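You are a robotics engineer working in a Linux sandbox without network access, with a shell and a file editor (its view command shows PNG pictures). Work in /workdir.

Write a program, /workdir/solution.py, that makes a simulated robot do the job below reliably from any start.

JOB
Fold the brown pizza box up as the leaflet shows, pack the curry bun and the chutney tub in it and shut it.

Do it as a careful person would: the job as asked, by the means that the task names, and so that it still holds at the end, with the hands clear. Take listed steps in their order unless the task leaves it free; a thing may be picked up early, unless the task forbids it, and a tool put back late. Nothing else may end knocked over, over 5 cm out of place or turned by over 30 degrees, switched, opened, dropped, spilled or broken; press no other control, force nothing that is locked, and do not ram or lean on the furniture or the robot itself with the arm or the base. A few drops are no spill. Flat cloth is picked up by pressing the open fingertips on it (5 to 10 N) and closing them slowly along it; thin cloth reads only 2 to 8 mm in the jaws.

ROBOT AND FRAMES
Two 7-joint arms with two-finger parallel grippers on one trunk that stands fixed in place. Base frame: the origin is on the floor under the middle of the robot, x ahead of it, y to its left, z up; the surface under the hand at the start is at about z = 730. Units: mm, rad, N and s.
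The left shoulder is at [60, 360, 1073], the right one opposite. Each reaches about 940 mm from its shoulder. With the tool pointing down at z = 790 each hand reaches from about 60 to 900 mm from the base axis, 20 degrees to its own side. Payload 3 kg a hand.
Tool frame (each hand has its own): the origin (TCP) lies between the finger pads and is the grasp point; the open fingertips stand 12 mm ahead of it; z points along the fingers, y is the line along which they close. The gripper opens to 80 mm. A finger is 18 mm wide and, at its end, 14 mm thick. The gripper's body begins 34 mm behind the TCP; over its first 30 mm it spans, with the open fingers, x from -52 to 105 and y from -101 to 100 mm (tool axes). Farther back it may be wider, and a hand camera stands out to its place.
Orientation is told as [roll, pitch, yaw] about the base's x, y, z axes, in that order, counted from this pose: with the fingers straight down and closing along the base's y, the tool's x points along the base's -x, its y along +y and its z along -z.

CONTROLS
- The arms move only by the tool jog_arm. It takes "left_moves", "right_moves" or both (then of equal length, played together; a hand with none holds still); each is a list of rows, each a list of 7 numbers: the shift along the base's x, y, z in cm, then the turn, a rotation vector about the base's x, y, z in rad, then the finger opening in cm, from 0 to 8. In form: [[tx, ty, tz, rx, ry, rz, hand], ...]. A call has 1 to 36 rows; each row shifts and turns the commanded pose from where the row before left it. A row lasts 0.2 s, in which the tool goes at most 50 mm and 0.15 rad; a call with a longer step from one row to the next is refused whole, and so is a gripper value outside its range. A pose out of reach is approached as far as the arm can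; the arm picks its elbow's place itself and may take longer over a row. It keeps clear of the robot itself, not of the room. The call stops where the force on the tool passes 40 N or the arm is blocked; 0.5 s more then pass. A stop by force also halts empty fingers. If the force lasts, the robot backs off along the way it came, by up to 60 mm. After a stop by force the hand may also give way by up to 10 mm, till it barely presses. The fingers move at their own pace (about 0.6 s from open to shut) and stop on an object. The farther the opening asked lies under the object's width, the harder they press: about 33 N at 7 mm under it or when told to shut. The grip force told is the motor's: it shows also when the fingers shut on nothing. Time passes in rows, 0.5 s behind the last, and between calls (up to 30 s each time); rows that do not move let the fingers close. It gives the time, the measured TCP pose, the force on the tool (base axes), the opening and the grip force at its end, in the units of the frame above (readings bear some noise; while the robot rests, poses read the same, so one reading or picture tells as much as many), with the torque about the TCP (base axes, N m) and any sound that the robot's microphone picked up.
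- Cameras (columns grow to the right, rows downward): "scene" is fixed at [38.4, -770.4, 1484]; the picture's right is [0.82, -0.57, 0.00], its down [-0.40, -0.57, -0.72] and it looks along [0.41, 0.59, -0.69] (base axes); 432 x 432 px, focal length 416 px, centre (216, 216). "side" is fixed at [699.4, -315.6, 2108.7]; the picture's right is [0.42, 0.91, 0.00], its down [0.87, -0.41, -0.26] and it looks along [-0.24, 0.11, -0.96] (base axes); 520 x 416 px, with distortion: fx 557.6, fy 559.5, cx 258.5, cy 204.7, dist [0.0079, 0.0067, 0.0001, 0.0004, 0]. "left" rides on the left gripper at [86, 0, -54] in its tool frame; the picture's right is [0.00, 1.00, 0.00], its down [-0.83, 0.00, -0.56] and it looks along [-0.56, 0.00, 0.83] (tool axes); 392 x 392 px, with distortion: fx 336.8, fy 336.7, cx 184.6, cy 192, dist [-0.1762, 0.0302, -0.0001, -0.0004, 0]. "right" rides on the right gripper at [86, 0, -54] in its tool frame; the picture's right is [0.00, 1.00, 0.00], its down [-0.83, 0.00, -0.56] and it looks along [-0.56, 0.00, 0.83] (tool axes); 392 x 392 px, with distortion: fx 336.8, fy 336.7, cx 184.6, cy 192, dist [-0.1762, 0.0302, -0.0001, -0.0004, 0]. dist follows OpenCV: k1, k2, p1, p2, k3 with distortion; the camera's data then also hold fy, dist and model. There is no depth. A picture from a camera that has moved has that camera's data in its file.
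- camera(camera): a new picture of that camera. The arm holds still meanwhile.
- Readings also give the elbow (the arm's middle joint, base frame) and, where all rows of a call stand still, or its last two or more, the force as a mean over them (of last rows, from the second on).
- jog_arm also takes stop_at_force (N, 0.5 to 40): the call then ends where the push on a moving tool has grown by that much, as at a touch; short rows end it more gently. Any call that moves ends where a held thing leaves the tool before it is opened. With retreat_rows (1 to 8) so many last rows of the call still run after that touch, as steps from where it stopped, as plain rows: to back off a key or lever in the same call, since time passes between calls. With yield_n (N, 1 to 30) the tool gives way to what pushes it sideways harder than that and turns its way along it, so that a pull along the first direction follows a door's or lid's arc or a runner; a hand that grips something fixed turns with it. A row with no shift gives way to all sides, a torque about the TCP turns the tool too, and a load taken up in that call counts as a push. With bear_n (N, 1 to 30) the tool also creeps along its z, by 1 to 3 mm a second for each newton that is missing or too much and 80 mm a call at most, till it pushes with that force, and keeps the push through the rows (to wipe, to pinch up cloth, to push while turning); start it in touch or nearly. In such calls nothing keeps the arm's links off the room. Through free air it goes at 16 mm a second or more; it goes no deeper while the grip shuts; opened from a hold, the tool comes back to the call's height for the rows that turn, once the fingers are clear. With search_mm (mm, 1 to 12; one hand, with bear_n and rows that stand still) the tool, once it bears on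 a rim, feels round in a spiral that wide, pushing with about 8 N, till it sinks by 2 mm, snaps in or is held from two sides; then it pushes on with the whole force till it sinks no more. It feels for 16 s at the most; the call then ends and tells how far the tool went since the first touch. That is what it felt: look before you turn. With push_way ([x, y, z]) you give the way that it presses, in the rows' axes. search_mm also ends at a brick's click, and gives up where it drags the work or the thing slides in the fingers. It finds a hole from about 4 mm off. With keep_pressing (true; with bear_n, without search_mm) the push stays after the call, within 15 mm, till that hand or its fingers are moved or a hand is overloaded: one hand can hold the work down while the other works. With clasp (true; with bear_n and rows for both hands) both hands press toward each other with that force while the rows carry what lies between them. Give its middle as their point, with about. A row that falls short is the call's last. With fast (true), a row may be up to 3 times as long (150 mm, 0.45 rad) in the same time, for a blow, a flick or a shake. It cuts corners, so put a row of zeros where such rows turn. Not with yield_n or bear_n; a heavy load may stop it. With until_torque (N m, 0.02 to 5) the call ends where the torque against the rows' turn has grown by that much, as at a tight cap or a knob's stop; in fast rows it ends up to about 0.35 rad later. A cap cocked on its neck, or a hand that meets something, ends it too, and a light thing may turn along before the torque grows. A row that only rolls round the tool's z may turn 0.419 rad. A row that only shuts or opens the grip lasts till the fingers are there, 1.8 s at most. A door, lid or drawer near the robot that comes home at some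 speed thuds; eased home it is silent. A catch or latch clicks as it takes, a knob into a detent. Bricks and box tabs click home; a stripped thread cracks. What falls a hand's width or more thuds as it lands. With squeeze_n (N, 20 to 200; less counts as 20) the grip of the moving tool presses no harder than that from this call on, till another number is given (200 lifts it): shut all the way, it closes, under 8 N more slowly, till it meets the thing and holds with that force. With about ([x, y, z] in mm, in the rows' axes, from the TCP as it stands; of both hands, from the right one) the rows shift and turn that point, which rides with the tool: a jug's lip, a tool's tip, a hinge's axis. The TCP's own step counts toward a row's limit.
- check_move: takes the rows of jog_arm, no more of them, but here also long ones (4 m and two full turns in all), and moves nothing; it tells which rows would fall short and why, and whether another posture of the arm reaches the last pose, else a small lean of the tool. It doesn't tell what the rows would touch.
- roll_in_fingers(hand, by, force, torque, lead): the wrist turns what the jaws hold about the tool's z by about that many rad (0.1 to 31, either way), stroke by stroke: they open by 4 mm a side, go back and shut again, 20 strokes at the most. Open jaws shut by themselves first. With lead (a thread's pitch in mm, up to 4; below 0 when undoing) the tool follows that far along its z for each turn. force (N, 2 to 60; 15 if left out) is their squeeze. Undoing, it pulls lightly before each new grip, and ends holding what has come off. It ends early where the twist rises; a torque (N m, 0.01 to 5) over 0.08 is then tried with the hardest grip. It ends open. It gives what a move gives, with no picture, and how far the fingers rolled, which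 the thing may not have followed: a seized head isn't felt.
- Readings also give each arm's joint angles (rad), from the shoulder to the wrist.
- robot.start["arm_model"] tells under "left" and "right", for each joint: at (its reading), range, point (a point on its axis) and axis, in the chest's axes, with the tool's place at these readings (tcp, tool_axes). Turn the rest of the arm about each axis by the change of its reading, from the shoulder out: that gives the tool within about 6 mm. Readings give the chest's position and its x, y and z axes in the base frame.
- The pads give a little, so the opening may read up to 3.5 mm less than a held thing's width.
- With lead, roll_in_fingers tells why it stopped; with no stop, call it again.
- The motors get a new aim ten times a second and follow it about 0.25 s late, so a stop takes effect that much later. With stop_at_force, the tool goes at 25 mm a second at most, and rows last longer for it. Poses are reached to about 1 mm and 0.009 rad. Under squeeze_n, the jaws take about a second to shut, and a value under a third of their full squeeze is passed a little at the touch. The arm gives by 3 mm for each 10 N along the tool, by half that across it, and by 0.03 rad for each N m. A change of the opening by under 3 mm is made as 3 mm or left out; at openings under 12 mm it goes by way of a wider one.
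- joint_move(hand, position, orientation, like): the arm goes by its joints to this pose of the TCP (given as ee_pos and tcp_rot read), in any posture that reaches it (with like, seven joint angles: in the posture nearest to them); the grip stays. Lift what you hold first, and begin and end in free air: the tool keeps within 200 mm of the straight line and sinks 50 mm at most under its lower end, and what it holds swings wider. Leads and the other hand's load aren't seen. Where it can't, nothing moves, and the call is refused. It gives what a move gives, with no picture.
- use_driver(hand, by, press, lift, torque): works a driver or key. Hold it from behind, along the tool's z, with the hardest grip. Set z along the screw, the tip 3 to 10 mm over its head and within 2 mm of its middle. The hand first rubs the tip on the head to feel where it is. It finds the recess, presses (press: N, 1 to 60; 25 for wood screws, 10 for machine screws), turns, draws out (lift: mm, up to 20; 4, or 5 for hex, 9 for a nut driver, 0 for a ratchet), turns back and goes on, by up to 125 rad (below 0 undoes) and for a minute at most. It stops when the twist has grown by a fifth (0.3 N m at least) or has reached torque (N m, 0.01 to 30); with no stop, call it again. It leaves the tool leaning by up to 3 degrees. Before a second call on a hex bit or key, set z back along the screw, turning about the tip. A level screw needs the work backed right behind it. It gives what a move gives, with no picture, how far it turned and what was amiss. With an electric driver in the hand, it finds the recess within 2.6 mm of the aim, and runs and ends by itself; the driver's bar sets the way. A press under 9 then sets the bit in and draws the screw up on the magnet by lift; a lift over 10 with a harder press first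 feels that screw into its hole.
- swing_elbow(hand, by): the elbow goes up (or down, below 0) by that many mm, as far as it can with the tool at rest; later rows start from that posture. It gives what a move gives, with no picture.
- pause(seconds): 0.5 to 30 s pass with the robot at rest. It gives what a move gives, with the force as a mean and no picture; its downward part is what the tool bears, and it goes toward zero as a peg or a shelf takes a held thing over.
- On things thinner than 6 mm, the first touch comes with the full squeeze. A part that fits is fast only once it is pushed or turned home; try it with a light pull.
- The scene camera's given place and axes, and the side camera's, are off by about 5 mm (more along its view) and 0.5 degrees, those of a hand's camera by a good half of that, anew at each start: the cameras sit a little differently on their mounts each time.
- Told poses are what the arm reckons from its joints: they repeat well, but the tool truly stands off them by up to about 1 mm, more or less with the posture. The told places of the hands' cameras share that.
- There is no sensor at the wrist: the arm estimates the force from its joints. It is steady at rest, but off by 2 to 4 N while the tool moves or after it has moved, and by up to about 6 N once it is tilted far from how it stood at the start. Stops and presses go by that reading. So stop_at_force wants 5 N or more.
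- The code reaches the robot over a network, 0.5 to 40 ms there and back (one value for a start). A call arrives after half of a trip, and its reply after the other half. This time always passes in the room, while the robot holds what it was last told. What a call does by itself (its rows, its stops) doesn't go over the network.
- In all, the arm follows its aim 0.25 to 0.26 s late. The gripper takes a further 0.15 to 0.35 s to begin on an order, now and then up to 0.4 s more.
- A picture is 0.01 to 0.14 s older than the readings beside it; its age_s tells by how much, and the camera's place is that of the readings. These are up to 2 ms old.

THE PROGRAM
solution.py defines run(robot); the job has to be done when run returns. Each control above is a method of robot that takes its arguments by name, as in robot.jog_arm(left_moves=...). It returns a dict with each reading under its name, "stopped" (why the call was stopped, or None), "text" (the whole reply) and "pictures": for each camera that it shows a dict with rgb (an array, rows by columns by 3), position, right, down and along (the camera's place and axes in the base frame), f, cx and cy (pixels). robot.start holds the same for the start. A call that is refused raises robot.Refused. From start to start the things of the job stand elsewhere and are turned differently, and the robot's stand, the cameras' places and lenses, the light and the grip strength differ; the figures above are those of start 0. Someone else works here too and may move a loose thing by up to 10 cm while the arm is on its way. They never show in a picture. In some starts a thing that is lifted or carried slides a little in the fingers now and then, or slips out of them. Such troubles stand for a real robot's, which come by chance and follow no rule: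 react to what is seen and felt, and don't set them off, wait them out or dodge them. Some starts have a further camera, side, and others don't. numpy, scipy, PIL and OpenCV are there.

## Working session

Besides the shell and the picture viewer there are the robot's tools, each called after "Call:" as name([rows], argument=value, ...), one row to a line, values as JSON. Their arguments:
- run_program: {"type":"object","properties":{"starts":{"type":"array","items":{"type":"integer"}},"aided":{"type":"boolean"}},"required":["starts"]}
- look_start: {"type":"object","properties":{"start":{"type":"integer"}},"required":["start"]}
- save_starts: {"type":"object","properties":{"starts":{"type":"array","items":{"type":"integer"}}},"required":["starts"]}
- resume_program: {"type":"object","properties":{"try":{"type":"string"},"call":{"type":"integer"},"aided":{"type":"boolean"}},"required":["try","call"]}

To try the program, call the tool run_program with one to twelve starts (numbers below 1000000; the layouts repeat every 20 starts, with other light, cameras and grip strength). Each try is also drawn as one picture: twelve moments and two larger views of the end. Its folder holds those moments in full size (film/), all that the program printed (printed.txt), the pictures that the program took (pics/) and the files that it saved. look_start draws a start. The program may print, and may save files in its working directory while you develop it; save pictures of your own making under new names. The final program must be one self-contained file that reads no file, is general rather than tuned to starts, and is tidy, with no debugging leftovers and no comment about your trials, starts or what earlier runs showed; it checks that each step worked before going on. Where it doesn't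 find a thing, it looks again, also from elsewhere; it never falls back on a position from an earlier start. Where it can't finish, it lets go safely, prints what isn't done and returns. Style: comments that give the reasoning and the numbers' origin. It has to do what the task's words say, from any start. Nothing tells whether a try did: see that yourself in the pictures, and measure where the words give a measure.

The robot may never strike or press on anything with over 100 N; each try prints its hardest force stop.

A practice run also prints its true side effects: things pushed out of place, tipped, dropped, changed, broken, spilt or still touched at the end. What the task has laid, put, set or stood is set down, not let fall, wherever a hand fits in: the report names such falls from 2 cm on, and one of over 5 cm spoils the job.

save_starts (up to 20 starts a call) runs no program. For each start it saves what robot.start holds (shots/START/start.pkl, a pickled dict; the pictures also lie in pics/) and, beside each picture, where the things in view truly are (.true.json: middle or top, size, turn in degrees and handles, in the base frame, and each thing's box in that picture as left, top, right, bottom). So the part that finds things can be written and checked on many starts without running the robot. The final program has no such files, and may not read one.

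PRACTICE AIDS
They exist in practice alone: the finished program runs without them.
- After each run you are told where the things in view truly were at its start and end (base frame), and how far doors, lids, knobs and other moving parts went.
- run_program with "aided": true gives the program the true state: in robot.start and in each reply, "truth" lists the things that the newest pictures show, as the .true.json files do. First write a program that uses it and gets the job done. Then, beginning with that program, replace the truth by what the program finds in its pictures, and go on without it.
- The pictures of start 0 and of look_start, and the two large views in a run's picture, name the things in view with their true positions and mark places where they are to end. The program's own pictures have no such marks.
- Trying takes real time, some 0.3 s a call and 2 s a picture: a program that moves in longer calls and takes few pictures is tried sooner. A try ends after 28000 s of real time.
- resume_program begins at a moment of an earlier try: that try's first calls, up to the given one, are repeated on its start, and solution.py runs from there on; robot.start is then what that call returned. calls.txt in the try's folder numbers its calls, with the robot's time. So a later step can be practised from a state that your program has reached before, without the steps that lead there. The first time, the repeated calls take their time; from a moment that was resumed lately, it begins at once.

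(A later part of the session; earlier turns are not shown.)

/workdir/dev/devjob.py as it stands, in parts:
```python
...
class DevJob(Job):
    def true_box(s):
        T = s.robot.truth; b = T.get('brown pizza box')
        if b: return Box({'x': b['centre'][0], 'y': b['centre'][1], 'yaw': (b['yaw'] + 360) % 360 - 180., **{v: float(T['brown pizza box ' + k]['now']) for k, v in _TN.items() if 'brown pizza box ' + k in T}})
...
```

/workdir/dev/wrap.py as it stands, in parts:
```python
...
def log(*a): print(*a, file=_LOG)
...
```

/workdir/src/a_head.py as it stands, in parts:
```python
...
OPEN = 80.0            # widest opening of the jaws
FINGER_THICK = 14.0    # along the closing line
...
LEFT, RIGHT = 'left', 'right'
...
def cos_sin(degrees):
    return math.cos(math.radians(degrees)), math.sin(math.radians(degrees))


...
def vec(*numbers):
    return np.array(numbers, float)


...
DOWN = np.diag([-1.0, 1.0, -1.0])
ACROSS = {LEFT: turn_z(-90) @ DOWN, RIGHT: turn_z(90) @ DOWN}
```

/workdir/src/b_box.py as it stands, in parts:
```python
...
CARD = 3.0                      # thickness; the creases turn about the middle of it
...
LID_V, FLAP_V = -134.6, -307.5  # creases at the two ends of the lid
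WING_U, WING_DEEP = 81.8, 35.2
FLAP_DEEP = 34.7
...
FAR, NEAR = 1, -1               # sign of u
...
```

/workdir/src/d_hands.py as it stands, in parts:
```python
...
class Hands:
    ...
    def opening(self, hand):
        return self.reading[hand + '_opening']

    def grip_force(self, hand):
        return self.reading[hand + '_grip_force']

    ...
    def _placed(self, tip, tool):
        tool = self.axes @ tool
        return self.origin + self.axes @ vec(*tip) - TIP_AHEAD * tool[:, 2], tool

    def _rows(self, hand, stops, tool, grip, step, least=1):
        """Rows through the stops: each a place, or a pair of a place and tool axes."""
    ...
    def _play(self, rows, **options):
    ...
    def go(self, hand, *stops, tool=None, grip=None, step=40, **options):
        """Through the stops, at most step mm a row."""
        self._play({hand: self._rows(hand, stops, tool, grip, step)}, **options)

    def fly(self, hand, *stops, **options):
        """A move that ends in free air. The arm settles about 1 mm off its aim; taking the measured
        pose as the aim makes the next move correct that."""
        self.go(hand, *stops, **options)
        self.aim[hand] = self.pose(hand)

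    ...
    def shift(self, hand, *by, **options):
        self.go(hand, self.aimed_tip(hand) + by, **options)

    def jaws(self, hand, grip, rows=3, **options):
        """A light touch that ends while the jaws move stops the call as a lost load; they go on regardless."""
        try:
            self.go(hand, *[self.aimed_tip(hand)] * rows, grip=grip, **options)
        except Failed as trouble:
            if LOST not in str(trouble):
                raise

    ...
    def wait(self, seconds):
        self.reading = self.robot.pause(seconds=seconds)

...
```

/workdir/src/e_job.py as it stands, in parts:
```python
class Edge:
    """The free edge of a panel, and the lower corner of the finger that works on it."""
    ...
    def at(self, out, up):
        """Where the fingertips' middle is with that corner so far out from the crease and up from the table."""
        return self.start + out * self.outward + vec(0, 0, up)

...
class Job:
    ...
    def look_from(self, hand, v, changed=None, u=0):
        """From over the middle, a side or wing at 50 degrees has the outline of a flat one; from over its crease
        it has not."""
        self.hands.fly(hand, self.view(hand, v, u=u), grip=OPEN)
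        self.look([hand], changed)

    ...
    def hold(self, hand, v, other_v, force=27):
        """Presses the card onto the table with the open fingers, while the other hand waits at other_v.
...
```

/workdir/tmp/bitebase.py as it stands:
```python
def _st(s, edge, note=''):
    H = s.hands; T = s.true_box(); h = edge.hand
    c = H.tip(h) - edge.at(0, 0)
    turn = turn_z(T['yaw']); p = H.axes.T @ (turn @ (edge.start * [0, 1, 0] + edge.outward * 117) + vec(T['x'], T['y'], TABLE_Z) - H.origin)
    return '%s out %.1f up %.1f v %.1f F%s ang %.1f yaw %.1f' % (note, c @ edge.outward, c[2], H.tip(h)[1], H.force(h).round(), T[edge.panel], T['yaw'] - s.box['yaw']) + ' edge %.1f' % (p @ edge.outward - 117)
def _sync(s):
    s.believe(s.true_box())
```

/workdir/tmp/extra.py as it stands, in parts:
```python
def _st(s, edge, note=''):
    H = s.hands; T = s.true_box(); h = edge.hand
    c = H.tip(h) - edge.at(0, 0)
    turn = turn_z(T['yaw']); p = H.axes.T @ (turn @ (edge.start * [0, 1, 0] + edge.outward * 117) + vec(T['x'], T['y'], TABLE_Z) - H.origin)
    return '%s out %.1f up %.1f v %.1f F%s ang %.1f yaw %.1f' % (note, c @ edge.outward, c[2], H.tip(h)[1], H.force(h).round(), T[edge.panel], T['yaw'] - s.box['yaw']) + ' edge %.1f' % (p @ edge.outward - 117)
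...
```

Call:
resume_program(try="062_start13", call=184, aided=true)

```text
start 13: the program ran to its end; ended at 455 s after 78 calls; force stops 1, the hardest at 40 N; side effects: none; picture: runs/069_start13/film.png
truly, at the start (base frame, mm): brown pizza box middle [510.0, -41.0, 731.0], turned 143.0 degrees; curry bun middle [637.0, 252.0, 757.0], turned -70.0 degrees; brown pizza box inside top [509.0, -42.0, 733.0], turned 143.0 degrees; chutney tub middle [533.0, 215.0, 756.0], turned -70.0 degrees; brown pizza box left side middle [596.0, -106.0, 731.0], turned to 0.0 degrees (shut 90.0, open 0.0); brown pizza box left back ear middle [527.0, -196.0, 731.0], turned to 0.0 degrees (shut 90.0, open 0.0); pizza box leaflet middle [807.0, -156.0, 863.0], turned -87.0 degrees; brown pizza box left front ear middle [666.0, -15.0, 731.0], turned to -0.0 degrees (shut 90.0, open 0.0); brown pizza box back wall middle [441.0, -131.0, 731.0], turned to -0.0 degrees (shut 90.0, open 0.0); serving board middle [599.0, 238.0, 736.0], turned -70.0 degrees; brown pizza box front wall middle [579.0, 49.0, 731.0], turned to -0.0 degrees (shut 90.0, open 0.0); brown pizza box wall top middle [594.0, 69.0, 731.0], turned to -0.0 degrees (shut 90.0, open 0.0); brown pizza box right side middle [424.0, 25.0, 731.0], turned to 0.0 degrees (shut 90.0, open 0.0); brown pizza box inner wall middle [609.0, 88.0, 731.0], turned to 0.0 degrees (shut 90.0, open 0.0); brown pizza box left lid wing middle [452.0, -279.0, 731.0], turned to 0.0 degrees (shut 90.0, open 0.0); brown pizza box right back ear middle [356.0, -65.0, 731.0], turned to 0.0 degrees (shut 90.0, open 0.0)
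truly, at the end (base frame, mm): brown pizza box middle [455.0, -116.0, 732.0], turned -177.0 degrees; curry bun middle [637.0, 252.0, 757.0], turned -70.0 degrees; brown pizza box inside top [455.0, -118.0, 733.0], turned -177.0 degrees; chutney tub middle [533.0, 215.0, 756.0], turned -70.0 degrees; brown pizza box left lid wing middle [565.0, -335.0, 732.0], turned to 1.7 degrees (shut 90.0, open 0.0); brown pizza box lid middle [466.0, -337.0, 731.0], turned to 0.1 degrees (shut 90.0, open 0.0); brown pizza box left back ear middle [528.0, -198.0, 759.0], turned to 96.5 degrees (shut 90.0, open 0.0); brown pizza box inner wall middle [449.0, -12.0, 780.0], turned to 55.3 degrees (shut 90.0, open 0.0); brown pizza box back wall middle [460.0, -229.0, 732.0], turned to -0.1 degrees (shut 90.0, open 0.0); brown pizza box right side middle [361.0, -121.0, 752.0], turned to 71.5 degrees (shut 90.0, open 0.0); brown pizza box lid flap middle [471.0, -440.0, 732.0], turned to 0.3 degrees (shut 90.0, open 0.0); brown pizza box right back ear middle [389.0, -205.0, 760.0], turned to 97.4 degrees (shut 90.0, open 0.0); brown pizza box left side middle [547.0, -111.0, 752.0], turned to 73.9 degrees (shut 90.0, open 0.0); brown pizza box right front ear middle [381.0, -24.0, 760.0], turned to 74.6 degrees (shut 90.0, open 0.0); brown pizza box wall top middle [449.0, 6.0, 765.0], turned to 47.1 degrees (shut 90.0, open 0.0); brown pizza box left front ear middle [517.0, -16.0, 759.0], turned to 71.6 degrees (shut 90.0, open 0.0)
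truly, parts that move: brown pizza box left side turns from 90 (shut) to 0 (open) degrees: 0 at the start, 0 to 86.7 on the way, 73.9 at the end; brown pizza box left back ear turns from 90 (shut) to 0 (open) degrees: 0 at the start, 0 to 96.8 on the way, 96.5 at the end; brown pizza box left front ear turns from 90 (shut) to 0 (open) degrees: -0 at the start, -0 to 73.7 on the way, 71.6 at the end; brown pizza box back wall turns from 90 (shut) to 0 (open) degrees: -0 at the start, -0.2 to -0 on the way, -0.1 at the end; brown pizza box front wall turns from 90 (shut) to 0 (open) degrees: -0 at the start, -0 to 87.8 on the way, 45.3 at the end; brown pizza box wall top turns from 90 (shut) to 0 (open) degrees: -0 at the start, -0 to 63.3 on the way, 47.1 at the end; brown pizza box right side turns from 90 (shut) to 0 (open) degrees: 0 at the start, 0 to 86.7 on the way, 71.5 at the end; brown pizza box inner wall turns from 90 (shut) to 0 (open) degrees: 0 at the start, 0 to 89.3 on the way, 55.3 at the end
Could not fold the far wing: stopped in row 2 (right hand): the force on the tool passed its limit at 40 N (the readings are from after the stop); the commanded pose is now the measured one
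Not done: fold the far wing; fold the flap; raise back wall and lid; pack the curry bun; pack the chutney tub; shut the box
```

```bash
cd /workdir; ./lg 069 '^S|STOP|SHORT|!!|==|fit|_hold' 420 | sed 's/Lfe.*iw 98\/5.//'
```

```text
== fold the near wing t=350 elbows [array([ 339.,  277., 1221.]), array([ 163., -612., 1254.])]
    fit 0.89 0.5s err(-2.9 -0.1 -0.1) 
S ('wing', -1) 8 down F[-3.  7. 15.] shut g60.5/7 F[-6.  6. 15.] 8:8 g59.8 F[-6.  4. 15.] 16:0 g57.5 F[-3.  0. 12.] 24:0 g57.5 F[-2. -0.  9.] | rest 0.1 moved [2. 1. 1.]
S ('wing', -1) 6 down F[-3.  7. 12.] shut g60.2/6 F[-4.  5. 11.] 8:8 g59.8 16:0 g57.8 24:0 g57.5 | rest 0.0 moved [ 0. -1. -1.]
S ('wing', -1) 10 down F[-5. 10. 21.] shut g61.2/10 F[-5.  4. 17.] 8:7 g60.9 16:12 g60.9 24:0 g57.5 | rest 0.2 moved [0. 0. 1.]
S ('wing', -1) 8 down F[-1. 10. 17.] shut g60.5/7 F[-3.  5. 16.] 8:7 g59.8 F[-4.  3. 14.] 16:0 g57.5 F[-2.  2. 13.] 24:0 g57.5 F[-2.  3. 12.] 32:0 g57.1 F[-3.  2. 11.] 40:0 g57.1 F[-3. -2. 10.] 48:0 g57.1 F[-2.  2. 12.] 56:0 g57.1 F[-2.  1. 11.] | rest 0.5 moved [4. 1. 0.]
== fold the far wing t=415 elbows [array([ 249.,  105., 1150.]), array([   7., -647., 1219.])]
    fit 0.95 0.4s err(-1.5 0.3 0.6) 
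S ('wing', 1) 8 down F[-8. -2. 20.] shut g61.5/11 F[ 2. -0. 18.] 8:9 g61.2 F[ 5. -0. 16.] 16:14 g60.9 F[ 4. -1. 14.] 24:2 g57.1 F[ 0.  1. 13.] | rest 1.3 moved [-3.  1.  0.]
S ('wing', 1) 6 down F[-5. -3. 16.] shut g61.2/8 F[ 2. -1. 16.] 8:10 g60.9 16:15 g60.5 24:2 g57.5 | rest 1.5 moved [0. 1. 0.]
[258] logged R(82.3 -215.5 1.7) F(1 0 0) STOP stopped in row 2 (right hand): the force on the tool passed its limit at 40 N (the readings are from after the
!! fold the far wing Failed('stopped in row 2 (right hand): the force on the tool passed its limit at 40 N (the readings are from after the stop); the commanded pose is now the measured one')
```

```bash
cd /workdir; ./lg 069 '.' 200 | tail -22 | sed 's/Lfe.*iw 98\/5.//'
```

```text
[245] logged R(83.1 -216.3 61.5) F(-1 -0 -1)
S ('wing', 1) 8 down F[-8. -2. 20.] shut g61.5/11 F[ 2. -0. 18.] 8:9 g61.2 F[ 5. -0. 16.] 16:14 g60.9 F[ 4. -1. 14.] 24:2 g57.1 F[ 0.  1. 13.] | rest 1.3 moved [-3.  1.  0.]
[246] logged R(83.6 -214.2 9.4) F(-1 1 2)
[247] logged R(83.0 -215.3 1.6) F(-5 -3 16)
[248] logged R(81.4 -215.1 1.5) F(2 -1 16) g61.2/8.3N
[249] logged R(81.3 -215.1 4.0) F(2 -1 16) g60.9/6.9N Lw=10
[250] logged R(80.6 -214.8 5.9) F(4 -1 13) g60.5/6.3N Lw=15
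[251] logged R(79.1 -214.6 7.9) F(3 -1 12) Lw=2
[252] logged R(80.0 -214.4 2.6) F(-4 -0 20)
[253] logged R(80.3 -214.4 2.7) F(-1 -1 3)
[254] logged R(80.4 -215.5 4.8) F(-0 0 -1)
[255] logged R(82.8 -215.7 61.3) F(0 1 -0)
S ('wing', 1) 6 down F[-5. -3. 16.] shut g61.2/8 F[ 2. -1. 16.] 8:10 g60.9 16:15 g60.5 24:2 g57.5 | rest 1.5 moved [0. 1. 0.]
[256] logged R(83.4 -214.0 9.0) F(-1 1 0)
[257] logged R(82.7 -215.5 1.3) F(-8 -3 28)
[258] logged R(82.3 -215.5 1.7) F(1 0 0) STOP stopped in row 2 (right hand): the force on the tool passed its limit at 40 N (the readings are from after the
!! fold the far wing Failed('stopped in row 2 (right hand): the force on the tool passed its limit at 40 N (the readings are from after the stop); the commanded pose is now the measured one')
[259] let_go L(-7.7 -1.6 169.5) F(-0 1 -1)
[260] let_go L(-7.7 -1.6 169.5) F(-0 1 -1)
[261] let_go R(82.4 -215.4 1.7) F(1 0 -1)
[262] let_go R(82.8 -216.1 108.9) F(-1 -1 1)
real time 201 s
```

```bash
cd /workdir; cp tmp/bitebase.py tmp/extra.py; cat >> tmp/extra.py <<'EOF'
def _one(s, panel, hand, crease, outward, d, tool, top, force=17, push=3.5, verbose=False, gap=6):
    H = s.hands; o = vec(*outward, 0); Z = vec(0, 0, 1); C = vec(*crease, 0); b0 = s.true_box().place
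    def pose(angle, g, down, out, extra=0.0):
        c, sn = cos_sin(angle)
        E = C + o * (d * c + out) + Z * d * sn
        rise = math.asin((E[2] - CARD) / (g + FINGER_THICK))
        line = o * math.cos(rise) + Z * math.sin(rise)
        return E - line * g / 2 - Z * down, cv2.Rodrigues(np.cross(o, Z) * (rise + math.radians(extra)))[0] @ tool
    tip, t0 = pose(0, OPEN, 0, gap)
    H.fly(hand, (tip + Z * 60, t0), (tip + Z * 8, t0), grip=OPEN, step=30)
    down = 5
    H.go(hand, pose(0, OPEN, -2, gap), pose(0, OPEN, down, gap), step=2)
    for _ in range(2):
        miss = force - H.force(hand)[2]
        if miss > 2: down += miss / 3; H.go(hand, pose(0, OPEN, down, gap), step=2)
    txt = 'down %.1f F%s' % (down, H.force(hand).round())
    try:
        for angle in range(0, top + 1, 8):
            g = 68 - 0.4 * angle
            H.go(hand, *[pose(a, g + 4, down + a / 24, -push, min(a / 4, 2)) for a in (max(angle - 8, 0), max(angle - 4, 0), angle)], grip=g, step=4, squeeze_n=200)
            txt += ' %d:%.0f G%.0f' % (angle, s.true_box()[panel], H.grip_force(hand)) + (' F%d,%d' % (H.force(hand) @ o, H.force(hand)[2]) if verbose else '')
        H.go(hand, *[pose(a, g + 4 + (top - a) / 8, down, 0, 2) for a in range(top - 4, top - 17, -4)], step=3)
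    except Failed as e: txt += ' STOP ' + str(e)[:80]
    H.shift(hand, *(Z * down), step=3); H.jaws(hand, OPEN); H.fly(hand, (tip + Z * 60, t0))
    log('S', panel, (force, push), txt, '| rest %.1f moved' % s.true_box()[panel], s.true_box().place - b0)
def _wings(s, sign):
    H = s.hands
    if sign == NEAR: hand, v, view_v = LEFT, -187, -120; s.hold(RIGHT, -298, view_v, 20)
    else: hand, v, view_v = RIGHT, -278, -330; s.hold(LEFT, -165, view_v, 20)
    for top, force, push, vb in ((24, 17, 3.5, 1), (24, 12, 3.5, 1), (24, 17, 6, 1), (24, 17, 1, 1), (56, 17, 4, 1)):
        _one(s, ('wing', sign), hand, (sign * WING_U, v), (sign, 0), WING_DEEP, ACROSS[hand], top, force, push, vb)
        s.look_from(hand, view_v, {('wing', sign): (0, 24)})
Job.fold_wing = _wings
EOF
./mk trust=0 tries=1 until=far_wing run=062_start13 after=set_the_back extra=tmp/extra.py
```

```text
resume 062_start13 call 184
```

Call:
resume_program(try="062_start13", call=184, aided=true)

```text
start 13: the program ran to its end; ended at 543 s after 147 calls; force stops 1, the hardest at 40 N; side effects: bun box lid is still touched; picture: runs/070_start13/film.png
truly, at the start (base frame, mm): brown pizza box middle [510.0, -41.0, 731.0], turned 143.0 degrees; curry bun middle [637.0, 252.0, 757.0], turned -70.0 degrees; brown pizza box inside top [509.0, -42.0, 733.0], turned 143.0 degrees; chutney tub middle [533.0, 215.0, 756.0], turned -70.0 degrees; brown pizza box left side middle [596.0, -106.0, 731.0], turned to 0.0 degrees (shut 90.0, open 0.0); brown pizza box left back ear middle [527.0, -196.0, 731.0], turned to 0.0 degrees (shut 90.0, open 0.0); pizza box leaflet middle [807.0, -156.0, 863.0], turned -87.0 degrees; brown pizza box left front ear middle [666.0,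 -15.0, 731.0], turned to -0.0 degrees (shut 90.0, open 0.0); brown pizza box back wall middle [441.0, -131.0, 731.0], turned to -0.0 degrees (shut 90.0, open 0.0); serving board middle [599.0, 238.0, 736.0], turned -70.0 degrees; brown pizza box front wall middle [579.0, 49.0, 731.0], turned to -0.0 degrees (shut 90.0, open 0.0); brown pizza box wall top middle [594.0, 69.0, 731.0], turned to -0.0 degrees (shut 90.0, open 0.0); brown pizza box right side middle [424.0, 25.0, 731.0], turned to 0.0 degrees (shut 90.0, open 0.0); brown pizza box inner wall middle [609.0, 88.0, 731.0], turned to 0.0 degrees (shut 90.0, open 0.0); brown pizza box left lid wing middle [452.0, -279.0, 731.0], turned to 0.0 degrees (shut 90.0, open 0.0); brown pizza box right back ear middle [356.0, -65.0, 731.0], turned to 0.0 degrees (shut 90.0, open 0.0)
truly, at the end (base frame, mm): brown pizza box middle [479.0, -122.0, 732.0], turned 173.0 degrees; curry bun middle [637.0, 252.0, 757.0], turned -70.0 degrees; chutney tub middle [533.0, 215.0, 756.0], turned -70.0 degrees; brown pizza box lid middle [453.0, -342.0, 731.0], turned to 0.0 degrees (shut 90.0, open 0.0); brown pizza box back wall middle [466.0, -235.0, 731.0], turned to -0.0 degrees (shut 90.0, open 0.0); brown pizza box left back ear middle [538.0, -215.0, 759.0], turned to 96.4 degrees (shut 90.0, open 0.0); brown pizza box left lid wing middle [550.0, -356.0, 735.0], turned to 10.5 degrees (shut 90.0, open 0.0); brown pizza box right back ear middle [399.0, -198.0, 760.0], turned to 97.3 degrees (shut 90.0, open 0.0); brown pizza box right lid wing middle [357.0, -333.0, 740.0], turned to 31.9 degrees (shut 90.0, open 0.0); brown pizza box lid flap middle [441.0, -445.0, 732.0], turned to 1.1 degrees (shut 90.0, open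 0.0); brown pizza box left side middle [571.0, -133.0, 752.0], turned to 73.4 degrees (shut 90.0, open 0.0); brown pizza box right side middle [386.0, -111.0, 752.0], turned to 71.3 degrees (shut 90.0, open 0.0); brown pizza box inner wall middle [491.0, -19.0, 780.0], turned to 55.1 degrees (shut 90.0, open 0.0); brown pizza box front wall middle [492.0, -16.0, 747.0], turned to 44.7 degrees (shut 90.0, open 0.0); brown pizza box right front ear middle [422.0, -19.0, 760.0], turned to 74.4 degrees (shut 90.0, open 0.0); brown pizza box wall top middle [493.0, -1.0, 765.0], turned to 47.0 degrees (shut 90.0, open 0.0)
truly, parts that move: brown pizza box left side turns from 90 (shut) to 0 (open) degrees: 0 at the start, 0 to 86.7 on the way, 73.4 at the end; brown pizza box left back ear turns from 90 (shut) to 0 (open) degrees: 0 at the start, 0 to 96.8 on the way, 96.4 at the end; brown pizza box left front ear turns from 90 (shut) to 0 (open) degrees: -0 at the start, -0 to 71.6 on the way, 71.5 at the end; brown pizza box back wall turns from 90 (shut) to 0 (open) degrees: -0 at the start, -0.2 to -0 on the way, -0 at the end; brown pizza box front wall turns from 90 (shut) to 0 (open) degrees: -0 at the start, -0 to 87.8 on the way, 44.7 at the end; brown pizza box wall top turns from 90 (shut) to 0 (open) degrees: -0 at the start, -0 to 63.3 on the way, 47 at the end; brown pizza box right side turns from 90 (shut) to 0 (open) degrees: 0 at the start, 0 to 86.7 on the way, 71.3 at the end; brown pizza box inner wall turns from 90 (shut) to 0 (open) degrees: 0 at the start, 0 to 89.3 on the way, 55.1 at the end
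Not done: fold the flap; raise back wall and lid; pack the curry bun; pack the chutney tub; shut the box
```

```bash
cd /workdir; ./lg 070 '^S|STOP|SHORT|!!|==|fit|_hold' 420 | sed 's/Lfe.*iw 98\/5.//'
```

```text
== fold the near wing t=350 elbows [array([ 339.,  277., 1221.]), array([ 163., -612., 1254.])]
    fit 0.91 0.4s err(-1.9 1.0 -0.2) 
S ('wing', -1) (17, 3.5) down 7.6 F[-4.  7. 16.] 0:0 G9 F9,16 8:8 G12 F8,17 16:15 G11 F10,14 24:6 G0 F3,10 | rest 3.5 moved [1. 0. 0.]
    fit 0.87 0.3s err(-1.1 0.7 -0.2)  Rw 7/4
S ('wing', -1) (12, 3.5) down 5.0 F[-1.  5. 10.] 0:4 G6 F9,11 8:12 G11 F9,11 16:18 G3 F8,11 24:25 G9 F9,12 | rest 8.3 moved [ 3.  0. -1.]
    fit 0.91 0.3s err(-1.0 0.4 0.3)  Rw 12/8
S ('wing', -1) (17, 6) down 7.0 F[-4.  7. 17.] 0:9 G7 F14,17 8:18 G7 F14,17 16:25 G14 F12,16 24:29 G4 F13,13 | rest 10.8 moved [ 7. -1. -1.]
    fit 0.92 0.3s err(-1.1 1.2 0.1)  Rw 16/11
S ('wing', -1) (17, 1) down 7.8 F[-3.  7. 16.] 0:10 G3 F5,17 8:18 G4 F5,15 16:25 G10 F1,15 24:31 G5 F6,16 | rest 12.4 moved [2. 0. 0.]
    fit 0.88 0.3s err(-0.6 1.7 -0.3)  Rw 15/12
S ('wing', -1) (17, 4) down 7.5 F[-2.  6. 16.] 0:12 G5 F10,16 8:21 G8 F9,15 16:28 G12 F7,12 24:30 G0 F12,14 32:38 G4 F11,14 40:48 G4 F10,18 48:58 G5 F7,18 56:67 G4 F7,17 | rest 32.1 moved [10. -2. -2.]
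    fit 0.92 0.3s err(-1.3 0.9 0.2)  Rw 22/32
== fold the far wing t=451 elbows [array([ 296.,  195., 1227.]), array([ 135., -660., 1178.])]
    fit 0.93 0.4s err(-1.4 -0.3 0.4) 
S ('wing', 1) (17, 3.5) down 6.5 F[-5. -2. 18.] 0:0 G4 F7,14 8:9 G10 F7,15 16:0 G0 F7,15 24:0 G0 F2,14 | rest 0.3 moved [ 1. -1. -1.]
    fit 1.00 0.2s err(-2.2 -0.7 -0.2)  Lw 1/0
S ('wing', 1) (12, 3.5) down 5.0 F[-3. -3. 13.] 0:0 G3 F10,11 8:8 G8 F4,12 16:16 G13 F6,12 24:2 G0 F8,13 | rest 2.4 moved [ 1. -1. -1.]
    fit 1.00 0.2s err(-1.9 0.3 -0.1)  Lw 4/2
S ('wing', 1) (17, 6) down 6.6 F[-6. -4. 18.] 0:2 G11 F12,12 8:12 G6 F12,16 16:18 G7 F11,15 24:26 G12 F7,16 | rest 9.8 moved [ 1.  1. -1.]
    fit 1.00 0.2s err(-1.7 0.6 0.4)  Lw 13/10
[310] logged R(81.6 -278.0 1.7) F(0 -1 3) box<478 -123 732 -4/0> STOP stopped in row 2 (left hand): the force on the tool passed its limit at 40 N (the readings are from after the 
S ('wing', 1) (17, 1) down 5.0 F[-4. -3. 16.] STOP stopped in row 2 (left hand): the force on the tool passed its limit at 40 N (th | rest 9.8 moved [1. 2. 0.]
    fit 1.00 0.2s err(-2.1 -0.4 -0.2)  Lw 13/10
S ('wing', 1) (17, 4) down 5.0 F[-4. -2. 18.] 0:10 G0 F8,13 8:18 G5 F6,15 16:25 G11 F1,15 24:11 G0 F2,14 32:11 G0 F-1,13 40:11 G0 F-2,15 48:11 G0 F-1,16 56:10 G0 F0,16 | rest 10.5 moved [ 0.  1. -3.]
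    fit 0.96 0.2s err(-1.5 -0.1 0.3)  Lw 12/10
```

```bash
cd /workdir; cp tmp/bitebase.py tmp/extra.py; cat >> tmp/extra.py <<'EOF'
def _pry(s, edge, into, view_v):
    H = s.hands; d = edge.depth; hand = edge.hand; b0 = s.true_box().place
    H.fly(hand, edge.at(d + 7, 70), edge.at(d + 7, 8), tool=edge.tool, grip=edge.grip, step=30)
    H.go(hand, edge.at(d + 6, 2.5), *[edge.at(d + 6, up) for up in np.arange(1.6, -2.1, -0.9)], step=3)
    level = vec(0, 0, np.clip(H.tip(hand)[2] - edge.at(0, 0)[2], -1, 1))
    met = d
    for rise in (0.27, 0.38, 0.5):
        out = met - 3.5
        H.go(hand, *(np.array([edge.at(met + 5, 0.6), edge.at(out, 0.6), edge.at(out, -1.5)]) + level), step=2.5)
        for _ in range(3):
            miss = 16 - H.force(hand) @ edge.outward
            if miss < 2: break
            out -= min(miss / 2.3, 4); H.go(hand, edge.at(out, -1.5) + level, step=2)
        met = (H.tip(hand) - edge.at(0, 0)) @ edge.outward + 1
        txt = _st(s, edge, 'pre')
        H.go(hand, edge.at(out, rise * d) + level, step=2.5 * d / 35)
        txt += _st(s, edge, ' | top')
        H.wait(5)
        H.go(hand, edge.at(met + 1, rise * d - 4) + level, edge.at(met + 5, 2) + level, step=2)
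        log('S', edge.panel, txt, 'rest %.1f' % s.true_box()[edge.panel], s.true_box().place - b0)
    H.go(hand, edge.at(d + 6, 80), step=20)
    s.look_from(hand, view_v, {edge.panel: (0, 24)})
Job.pry = _pry
EOF
./mk trust=0 tries=1 until=the_flap run=062_start13 after=set_the_back extra=tmp/extra.py
```

```text
resume 062_start13 call 184
```

Call:
resume_program(try="062_start13", call=184, aided=true)

```text
start 13: the program ran to its end; ended at 444 s after 41 calls; force stops 0; side effects: none; picture: runs/071_start13/film.png
truly, at the start (base frame, mm): brown pizza box middle [510.0, -41.0, 731.0], turned 143.0 degrees; curry bun middle [637.0, 252.0, 757.0], turned -70.0 degrees; brown pizza box inside top [509.0, -42.0, 733.0], turned 143.0 degrees; chutney tub middle [533.0, 215.0, 756.0], turned -70.0 degrees; brown pizza box left side middle [596.0, -106.0, 731.0], turned to 0.0 degrees (shut 90.0, open 0.0); brown pizza box left back ear middle [527.0, -196.0, 731.0], turned to 0.0 degrees (shut 90.0, open 0.0); pizza box leaflet middle [807.0, -156.0, 863.0], turned -87.0 degrees; brown pizza box left front ear middle [666.0, -15.0, 731.0], turned to -0.0 degrees (shut 90.0, open 0.0); brown pizza box back wall middle [441.0, -131.0, 731.0], turned to -0.0 degrees (shut 90.0, open 0.0); serving board middle [599.0, 238.0, 736.0], turned -70.0 degrees; brown pizza box front wall middle [579.0, 49.0, 731.0], turned to -0.0 degrees (shut 90.0, open 0.0); brown pizza box wall top middle [594.0, 69.0, 731.0], turned to -0.0 degrees (shut 90.0, open 0.0); brown pizza box right side middle [424.0, 25.0, 731.0], turned to 0.0 degrees (shut 90.0, open 0.0); brown pizza box inner wall middle [609.0, 88.0, 731.0], turned to 0.0 degrees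 (shut 90.0, open 0.0); brown pizza box left lid wing middle [452.0, -279.0, 731.0], turned to 0.0 degrees (shut 90.0, open 0.0); brown pizza box right back ear middle [356.0, -65.0, 731.0], turned to 0.0 degrees (shut 90.0, open 0.0)
truly, at the end (base frame, mm): brown pizza box middle [458.0, -119.0, 732.0], turned -179.0 degrees; curry bun middle [637.0, 252.0, 757.0], turned -70.0 degrees; brown pizza box inside top [458.0, -120.0, 733.0], turned -179.0 degrees; chutney tub middle [533.0, 215.0, 756.0], turned -70.0 degrees; brown pizza box lid flap middle [461.0, -443.0, 732.0], turned to 0.7 degrees (shut 90.0, open 0.0); brown pizza box lid middle [460.0, -340.0, 731.0], turned to 0.0 degrees (shut 90.0, open 0.0); brown pizza box right back ear middle [389.0, -204.0, 759.0], turned to 97.5 degrees (shut 90.0, open 0.0); brown pizza box right lid wing middle [362.0, -344.0, 732.0], turned to 1.5 degrees (shut 90.0, open 0.0); brown pizza box left lid wing middle [559.0, -342.0, 732.0], turned to 0.2 degrees (shut 90.0, open 0.0); brown pizza box back wall middle [459.0, -232.0, 732.0], turned to -0.0 degrees (shut 90.0, open 0.0); brown pizza box right side middle [365.0, -119.0, 752.0], turned to 71.5 degrees (shut 90.0, open 0.0); brown pizza box left back ear middle [528.0, -203.0, 759.0], turned to 96.6 degrees (shut 90.0, open 0.0); brown pizza box left side middle [551.0, -118.0, 752.0], turned to 73.8 degrees (shut 90.0, open 0.0); brown pizza box right front ear middle [389.0, -24.0, 760.0], turned to 74.5 degrees (shut 90.0, open 0.0); brown pizza box inner wall middle [457.0, -15.0, 780.0], turned to 55.2 degrees (shut 90.0, open 0.0); brown pizza box front wall middle [457.0, -12.0, 747.0], turned to 45.1 degrees (shut 90.0, open 0.0)
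truly, parts that move: brown pizza box left side turns from 90 (shut) to 0 (open) degrees: 0 at the start, 0 to 86.7 on the way, 73.8 at the end; brown pizza box left back ear turns from 90 (shut) to 0 (open) degrees: 0 at the start, 0 to 96.8 on the way, 96.6 at the end; brown pizza box left front ear turns from 90 (shut) to 0 (open) degrees: -0 at the start, -0 to -0 on the way, -0 at the end; brown pizza box back wall turns from 90 (shut) to 0 (open) degrees: -0 at the start, -0.3 to -0 on the way, -0 at the end; brown pizza box front wall turns from 90 (shut) to 0 (open) degrees: -0 at the start, -0 to 87.8 on the way, 45.1 at the end; brown pizza box wall top turns from 90 (shut) to 0 (open) degrees: -0 at the start, -0 to 63.3 on the way, 47.1 at the end; brown pizza box right side turns from 90 (shut) to 0 (open) degrees: 0 at the start, 0 to 86.7 on the way, 71.5 at the end; brown pizza box inner wall turns from 90 (shut) to 0 (open) degrees: 0 at the start, 0 to 89.3 on the way, 55.2 at the end
Could not fold the near wing: it springs back too far
Not done: fold the near wing; fold the far wing; fold the flap; raise back wall and lid; pack the curry bun; pack the chutney tub; shut the box
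```

```bash
cd /workdir; ./lg 071 '^S|STOP|SHORT|!!|==|fit|_hold' 420 | sed 's/Lfe.*iw 98\/5.//; s/ yaw [-0-9.]* edge [-0-9.]*//g; s/ v -[0-9.]*//g'
```

```text
== fold the near wing t=350 elbows [array([ 339.,  277., 1221.]), array([ 163., -612., 1254.])]
    fit 0.92 0.5s err(-2.3 1.1 -0.2) 
S ('wing', -1) pre out 30.5 up 0.0 F[-14.   3.   2.] ang 0.2 | top out 28.7 up 6.5 F[-11.   2.  -5.] ang 9.7 rest 0.9 [ 8. -1. -1.]
S ('wing', -1) pre out 28.8 up 0.0 F[-15.   4.   3.] ang 0.5 | top out 21.2 up 13.8 F[-0. -0. -2.] ang 0.2 rest 0.2 [ 9. -1. -2.]
S ('wing', -1) pre out 28.3 up 0.1 F[-15.   4.   6.] ang 0.1 | top out 20.7 up 18.1 F[-0.  1. -1.] ang 0.2 rest 0.2 [10. -1. -2.]
    fit 0.85 0.3s err(-3.7 1.7 1.0)  Rw 3/0
    fit 0.90 0.4s err(-1.5 3.5 0.8)  Rw 4/2
!! fold the near wing Failed('it springs back too far')
```

```bash
cd /workdir; cp tmp/bitebase.py tmp/extra.py; cat >> tmp/extra.py <<'EOF'
def _one(s, edge, tool, top, force=18, side=11, rows=8):
    H = s.hands; hand = edge.hand; d = edge.depth; o = edge.outward; Z = vec(0, 0, 1); C = edge.at(0, 0) + 39.5 * o - 2.3 * Z; b0 = s.true_box().place
    def pose(angle, g, down, out, extra=0.0):
        c, sn = cos_sin(angle)
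        E = C + o * (d * c + out) + Z * d * sn
        rise = math.asin((E[2] - CARD) / (g + FINGER_THICK))
        line = o * math.cos(rise) + Z * math.sin(rise)
        return E - line * g / 2 - Z * down, cv2.Rodrigues(np.cross(o, Z) * (rise + math.radians(extra)))[0] @ tool
    tip, t0 = pose(0, OPEN, 0, 7, -1)
    H.fly(hand, (tip + Z * 60, t0), (tip + Z * 8, t0), grip=OPEN, step=30)
    H.go(hand, pose(0, OPEN, -3, 6, -1), pose(0, OPEN, 1, 6, -1), pose(0, OPEN, -1.2, 6, -1), step=2)
    out = -4
    H.go(hand, pose(0, OPEN, -1.2, out, -1), step=2.5)
    for _ in range(2):
        miss = side - H.force(hand) @ o
        if miss > 2: out -= min(miss / 2.3, 4); H.go(hand, pose(0, OPEN, -1.2, out, -1), step=2)
    down = 5
    H.go(hand, pose(0, OPEN, down, out), step=2)
    for _ in range(2):
        miss = force - H.force(hand)[2]
        if miss > 2: down += miss / 3; H.go(hand, pose(0, OPEN, down, out), step=2)
    txt = 'out %.1f down %.1f F%s' % (out, down, H.force(hand).round())
    try:
        allrows = []; keep = H.aim[hand]
        for i, a in enumerate([0, 0, 0] + list(np.linspace(0, top, rows + 1)[1:])):
            g = 76 - 3.1 * i; st = pose(a, min(g + 7, OPEN), down + a / 24, out, min(a / 4, 2))
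            allrows += H._rows(hand, [st], None, g, 40); H.aim[hand] = H._placed(*st)
        H.aim[hand] = keep
        H._play({hand: allrows}, squeeze_n=200)
        txt += ' %d:%.0f g%.1f/%.0f G%.0f' % (top, s.true_box()[edge.panel], H.opening(hand), g, H.grip_force(hand)) + ' F%d,%d' % (H.force(hand) @ o, H.force(hand)[2])
        H.go(hand, pose(top / 2, g + 4, down / 2, 0, 2), pose(top / 2, g + 4, -1, 6, 2), step=2)
    except Failed as e: txt += ' STOP ' + str(e)[:80]
    H.fly(hand, (tip + Z * 60, t0)); H.jaws(hand, OPEN)
    log('S', edge.panel, (force, side), txt, '| rest %.1f moved' % s.true_box()[edge.panel], s.true_box().place - b0)
def _pry(s, edge, into, view_v):
    for _ in range(3):
        _one(s, edge, ACROSS[edge.hand] if edge.outward[0] else DOWN, 30)
        s.look_from(edge.hand, view_v, {edge.panel: (0, 24)})
        if s.true_box()[edge.panel] > 6: break
Job.pry = _pry
def _flap(s):
    s.hold(LEFT, -185, -350)
    _pry(s, Edge('flap', RIGHT, (0, FLAP_V), (0, -1), FLAP_DEEP, DOWN, OPEN, (39.5, -2.3)), 0, -350)
Job.fold_flap = _flap
EOF
./mk trust=0 tries=1 until=the_flap run=062_start13 after=set_the_back extra=tmp/extra.py
```

```text
resume 062_start13 call 184
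```

Call:
resume_program(try="062_start13", call=184, aided=true)

```text
start 13: the program ran to its end; ended at 525 s after 93 calls; force stops 1, the hardest at 40 N; side effects: none; picture: runs/072_start13/film.png
truly, at the start (base frame, mm): brown pizza box middle [510.0, -41.0, 731.0], turned 143.0 degrees; curry bun middle [637.0, 252.0, 757.0], turned -70.0 degrees; brown pizza box inside top [509.0, -42.0, 733.0], turned 143.0 degrees; chutney tub middle [533.0, 215.0, 756.0], turned -70.0 degrees; brown pizza box left side middle [596.0, -106.0, 731.0], turned to 0.0 degrees (shut 90.0, open 0.0); brown pizza box left back ear middle [527.0, -196.0, 731.0], turned to 0.0 degrees (shut 90.0, open 0.0); pizza box leaflet middle [807.0, -156.0, 863.0], turned -87.0 degrees; brown pizza box left front ear middle [666.0, -15.0, 731.0], turned to -0.0 degrees (shut 90.0, open 0.0); brown pizza box back wall middle [441.0, -131.0, 731.0], turned to -0.0 degrees (shut 90.0, open 0.0); serving board middle [599.0, 238.0, 736.0], turned -70.0 degrees; brown pizza box front wall middle [579.0, 49.0, 731.0], turned to -0.0 degrees (shut 90.0, open 0.0); brown pizza box wall top middle [594.0, 69.0, 731.0], turned to -0.0 degrees (shut 90.0, open 0.0); brown pizza box right side middle [424.0, 25.0, 731.0], turned to 0.0 degrees (shut 90.0, open 0.0); brown pizza box inner wall middle [609.0, 88.0, 731.0], turned to 0.0 degrees (shut 90.0, open 0.0); brown pizza box left lid wing middle [452.0, -279.0, 731.0], turned to 0.0 degrees (shut 90.0, open 0.0); brown pizza box right back ear middle [356.0, -65.0, 731.0], turned to 0.0 degrees (shut 90.0, open 0.0)
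truly, at the end (base frame, mm): brown pizza box middle [474.0, -123.0, 732.0], turned 175.0 degrees; curry bun middle [637.0, 252.0, 757.0], turned -70.0 degrees; brown pizza box inside top [474.0, -124.0, 733.0], turned 175.0 degrees; chutney tub middle [533.0, 215.0, 756.0], turned -70.0 degrees; brown pizza box back wall middle [465.0, -236.0, 732.0], turned to -0.0 degrees (shut 90.0, open 0.0); brown pizza box lid middle [456.0, -343.0, 731.0], turned to 0.0 degrees (shut 90.0, open 0.0); brown pizza box right back ear middle [397.0, -202.0, 760.0], turned to 97.4 degrees (shut 90.0, open 0.0); brown pizza box left back ear middle [536.0, -213.0, 759.0], turned to 96.5 degrees (shut 90.0, open 0.0); brown pizza box right lid wing middle [377.0, -340.0, 748.0], turned to 100.1 degrees (shut 90.0, open 0.0); brown pizza box left lid wing middle [554.0, -354.0, 735.0], turned to 12.9 degrees (shut 90.0, open 0.0); brown pizza box lid flap middle [448.0, -446.0, 732.0], turned to 0.4 degrees (shut 90.0, open 0.0); brown pizza box right side middle [381.0, -115.0, 752.0], turned to 71.3 degrees (shut 90.0, open 0.0); brown pizza box left side middle [566.0, -130.0, 752.0], turned to 73.4 degrees (shut 90.0, open 0.0); brown pizza box inner wall middle [482.0, -19.0, 780.0], turned to 55.1 degrees (shut 90.0, open 0.0); brown pizza box right front ear middle [413.0, -22.0, 760.0], turned to 74.4 degrees (shut 90.0, open 0.0); brown pizza box left front ear middle [550.0, -32.0, 759.0], turned to 71.4 degrees (shut 90.0, open 0.0)
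truly, parts that move: brown pizza box left side turns from 90 (shut) to 0 (open) degrees: 0 at the start, 0 to 86.7 on the way, 73.4 at the end; brown pizza box left back ear turns from 90 (shut) to 0 (open) degrees: 0 at the start, 0 to 96.8 on the way, 96.5 at the end; brown pizza box left front ear turns from 90 (shut) to 0 (open) degrees: -0 at the start, -0 to 71.6 on the way, 71.4 at the end; brown pizza box back wall turns from 90 (shut) to 0 (open) degrees: -0 at the start, -0.2 to -0 on the way, -0 at the end; brown pizza box front wall turns from 90 (shut) to 0 (open) degrees: -0 at the start, -0 to 87.8 on the way, 47.1 at the end; brown pizza box wall top turns from 90 (shut) to 0 (open) degrees: -0 at the start, -0 to 63.3 on the way, 47 at the end; brown pizza box right side turns from 90 (shut) to 0 (open) degrees: 0 at the start, 0 to 86.7 on the way, 71.3 at the end; brown pizza box inner wall turns from 90 (shut) to 0 (open) degrees: 0 at the start, 0 to 89.3 on the way, 55.1 at the end
Could not fold the far wing: it springs back too far
Not done: fold the far wing; fold the flap; raise back wall and lid; pack the curry bun; pack the chutney tub; shut the box
```

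```bash
cd /workdir; ./lg 072 '^S|STOP|SHORT|!!|==|fit|_hold' 420 | sed 's/Lfe.*iw 98\/5.//; s/ yaw [-0-9.]* edge [-0-9.]*//g; s/ v -[0-9.]*//g'
```

```text
== fold the near wing t=350 elbows [array([ 339.,  277., 1221.]), array([ 163., -612., 1254.])]
    fit 0.91 0.5s err(-1.9 1.0 -0.2) 
S ('wing', -1) (18, 11) out -5.5 down 7.0 F[-14.  10.  16.] 30:4 g44.5/45 G0 F3,10 | rest 4.1 moved [ 4.  0. -1.]
    fit 0.91 0.3s err(-1.1 -0.1 0.3)  Rw 8/4
S ('wing', -1) (18, 11) out -5.1 down 7.7 F[-14.   9.  18.] 30:33 g50.0/45 G15 F14,18 | rest 13.6 moved [2. 0. 0.]
    fit 0.84 0.3s err(-0.7 0.5 -0.1)  Rw 19/14
    fit 0.87 0.4s err(-3.6 0.1 0.0)  Rw 88/100
== fold the far wing t=428 elbows [array([ 289.,  209., 1250.]), array([ 137., -660., 1178.])]
    fit 0.92 0.5s err(-1.1 0.6 -0.1) 
[237] fold_wing R(77.4 -280.8 1.7) F(-1 1 3) box<459 -121 732 -1/0> STOP stopped in row 2 (left hand): the force on the tool passed its limit at 40 N (the readings are from after the 
S ('wing', 1) (18, 11) out -4.0 down 7.4 F[ 7. -2. 16.] STOP stopped in row 2 (left hand): the force on the tool passed its limit at 40 N (th | rest 0.1 moved [ 2. -1. -2.]
    fit 0.98 0.2s err(-1.6 -0.1 0.6)  Lw 1/0
S ('wing', 1) (18, 11) out -11.8 down 8.1 F[-2. -1. 17.] 30:6 g44.9/45 G0 F-4,18 | rest 5.8 moved [6. 0. 0.]
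    fit 0.98 0.2s err(-1.0 0.7 0.2)  Lw 8/6
S ('wing', 1) (18, 11) out -11.9 down 6.5 F[-1. -1. 16.] 30:32 g48.6/45 G10 F-6,16 | rest 13.0 moved [ 6.  1. -1.]
    fit 0.98 0.2s err(-1.0 0.3 -0.3)  Lw 14/13
    fit 0.99 0.4s err(-1.3 -0.0 0.7)  Lw 12/13
!! fold the far wing Failed('it springs back too far')
```

```bash
cd /workdir; ./lg 062_start13 '.' 150 | sed -n '/fold the front wall/,/lock the/p' | cut -c1-150; ./lg 057_start4 'pry|==' 150 | sed -n '/fold the front wall/,/lock the/p'; ./lg 072 '.' 170 | sed -n '/fold the far wing/,$p' | tail -9
```

```text
== fold the front wall up t=220 elbows [array([ 244.,  354., 1343.]), array([ 293., -564., 1176.])]
[121] pry L(-0.0 198.5 7.6) F(-1 0 -2) R(0.2 -55.4 2.7) F(-1 -2 25)
[122] pry L(-0.2 197.3 0.4) F(-3 1 4) R(0.2 -55.3 2.7) F(-1 -3 26)
[123] pry L(0.7 188.2 0.7) F(-2 17 8) R(0.3 -55.5 2.7) F(-1 -4 26)
[124] pry L(0.3 155.0 64.6) F(-1 -0 0) R(0.4 -56.0 2.7) F(-1 -5 26)
[125] pry L(0.4 196.9 79.9) F(1 -0 -1) R(0.4 -56.0 2.7) F(-1 -5 26)
[126] look_from L(-0.1 169.3 170.7) F(-1 0 -2) R(0.4 -55.9 2.7) F(-1 -5 26)
    fit 0.95 0.2s err(-0.2 2.3 0.3) Lbe 54/77 fw 1/1
[128] pry L(0.4 198.8 7.3) F(-2 0 -1) R(0.1 -54.5 2.7) F(-1 -5 26)
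[129] pry L(0.3 198.5 0.5) F(-3 -1 4) R(0.1 -54.5 2.7) F(-0 -4 26)
[130] pry L(0.5 188.9 0.5) F(-3 19 8) R(0.2 -54.6 2.7) F(-1 -5 26)
[131] pry L(0.2 156.1 63.9) F(-1 5 -3) R(0.2 -55.4 2.7) F(-1 -7 27) Ls=66 fw=30 wt=24 iw=13
[132] pry L(-0.3 198.5 79.5) F(-1 -0 -0) R(0.2 -55.3 2.7) F(-1 -7 26) fw=9 wt=7 iw=0
[133] look_from L(0.3 170.9 169.3) F(-0 1 -3) R(0.2 -55.2 2.7) F(-0 -6 25)
    fit 0.93 0.3s err(-0.4 1.1 0.1) Lfe 43/50 Lbe 54/76 fw 11/9 wt 0/7
[135] bend L(-0.4 197.9 8.4) F(-1 0 -1) R(0.5 -53.9 2.7) F(-1 -6 26)
[136] bend L(0.4 76.7 75.1) F(-0 4 2) R(0.6 -53.7 2.7) F(-1 -6 26) Ls=61 Rs=62 Lfe=108 Rfe=109 fw=98 wt=16 iw=7
[137] bend L(0.5 179.1 132.3) F(-1 -1 -1) R(0.8 -53.5 2.8) F(-1 -6 27) Lfe=62 Rfe=62 fw=45 wt=9 iw=1
[138] look_from L(0.1 171.3 170.8) F(-1 -1 -2) R(0.8 -53.5 2.8) F(-1 -6 27)
    fit 0.80 0.4s err(0.4 4.5 0.2) Lfe 48/62 Rfe 52/62 Lbe 54/76 fw 50/45 wt 0/9
== lock the inner wall t=260 elbows [array([ 220.,  368., 1357.]), array([ 293., -564., 1177.])]
== fold the front wall up t=196 elbows [array([ 278.,  300., 1309.]), array([ 221., -641., 1111.])]
[103] pry L(-0.1 199.4 7.3) F(-1 0 -1) R(1.0 -55.3 3.2) F(-3 -4 27)
[104] pry L(0.1 197.7 0.2) F(-1 1 3) R(1.0 -55.3 3.2) F(-3 -4 27)
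[105] pry L(0.8 190.5 0.4) F(-6 18 12) R(1.1 -55.5 3.2) F(-2 -5 26)
[106] pry L(-0.4 155.7 64.5) F(-1 -0 -2) R(1.3 -56.5 3.0) F(-3 -6 27)
[107] pry L(0.0 197.3 80.3) F(-1 1 -3) R(1.3 -56.4 3.0) F(-2 -6 26)
[110] pry L(0.4 199.5 7.8) F(-0 0 -1) R(0.4 -55.2 3.0) F(-2 -6 27)
[111] pry L(-0.1 197.7 0.2) F(-1 1 3) R(0.5 -55.1 3.0) F(-2 -5 26)
[112] pry L(0.2 190.8 0.2) F(-6 23 13) R(0.4 -55.4 3.1) F(-1 -6 26)
[113] pry L(0.6 156.2 63.8) F(-1 3 -0) R(0.7 -56.6 3.0) F(0 -7 27) fw=29 wt=28 iw=13
[114] pry L(-0.3 197.7 80.1) F(-0 0 -2) R(0.7 -56.5 3.0) F(-0 -7 28) fw=8 wt=10 iw=0
== lock the inner wall t=238 elbows [array([ 263.,  322., 1326.]), array([ 221., -641., 1112.])]
[271] bend R(74.9 -278.6 77.3) F(-0 0 0)
[272] look_from R(75.1 -330.3 170.3) F(1 -1 0)
    fit 0.99 0.4s err(-1.3 -0.0 0.7) Lfe 90/71 Rfe 90/74 fw 90/47 wt 82/47 iw 98/55 Lw 12/13
!! fold the far wing Failed('it springs back too far')
[274] let_go L(-0.8 -164.5 3.6) F(0 0 1)
[275] let_go L(-0.6 -165.0 109.3) F(-1 1 -2)
[276] let_go R(85.1 -327.6 170.1) F(-0 -1 0)
[277] let_go R(85.1 -327.6 170.1) F(-0 -1 0)
real time 388 s
```

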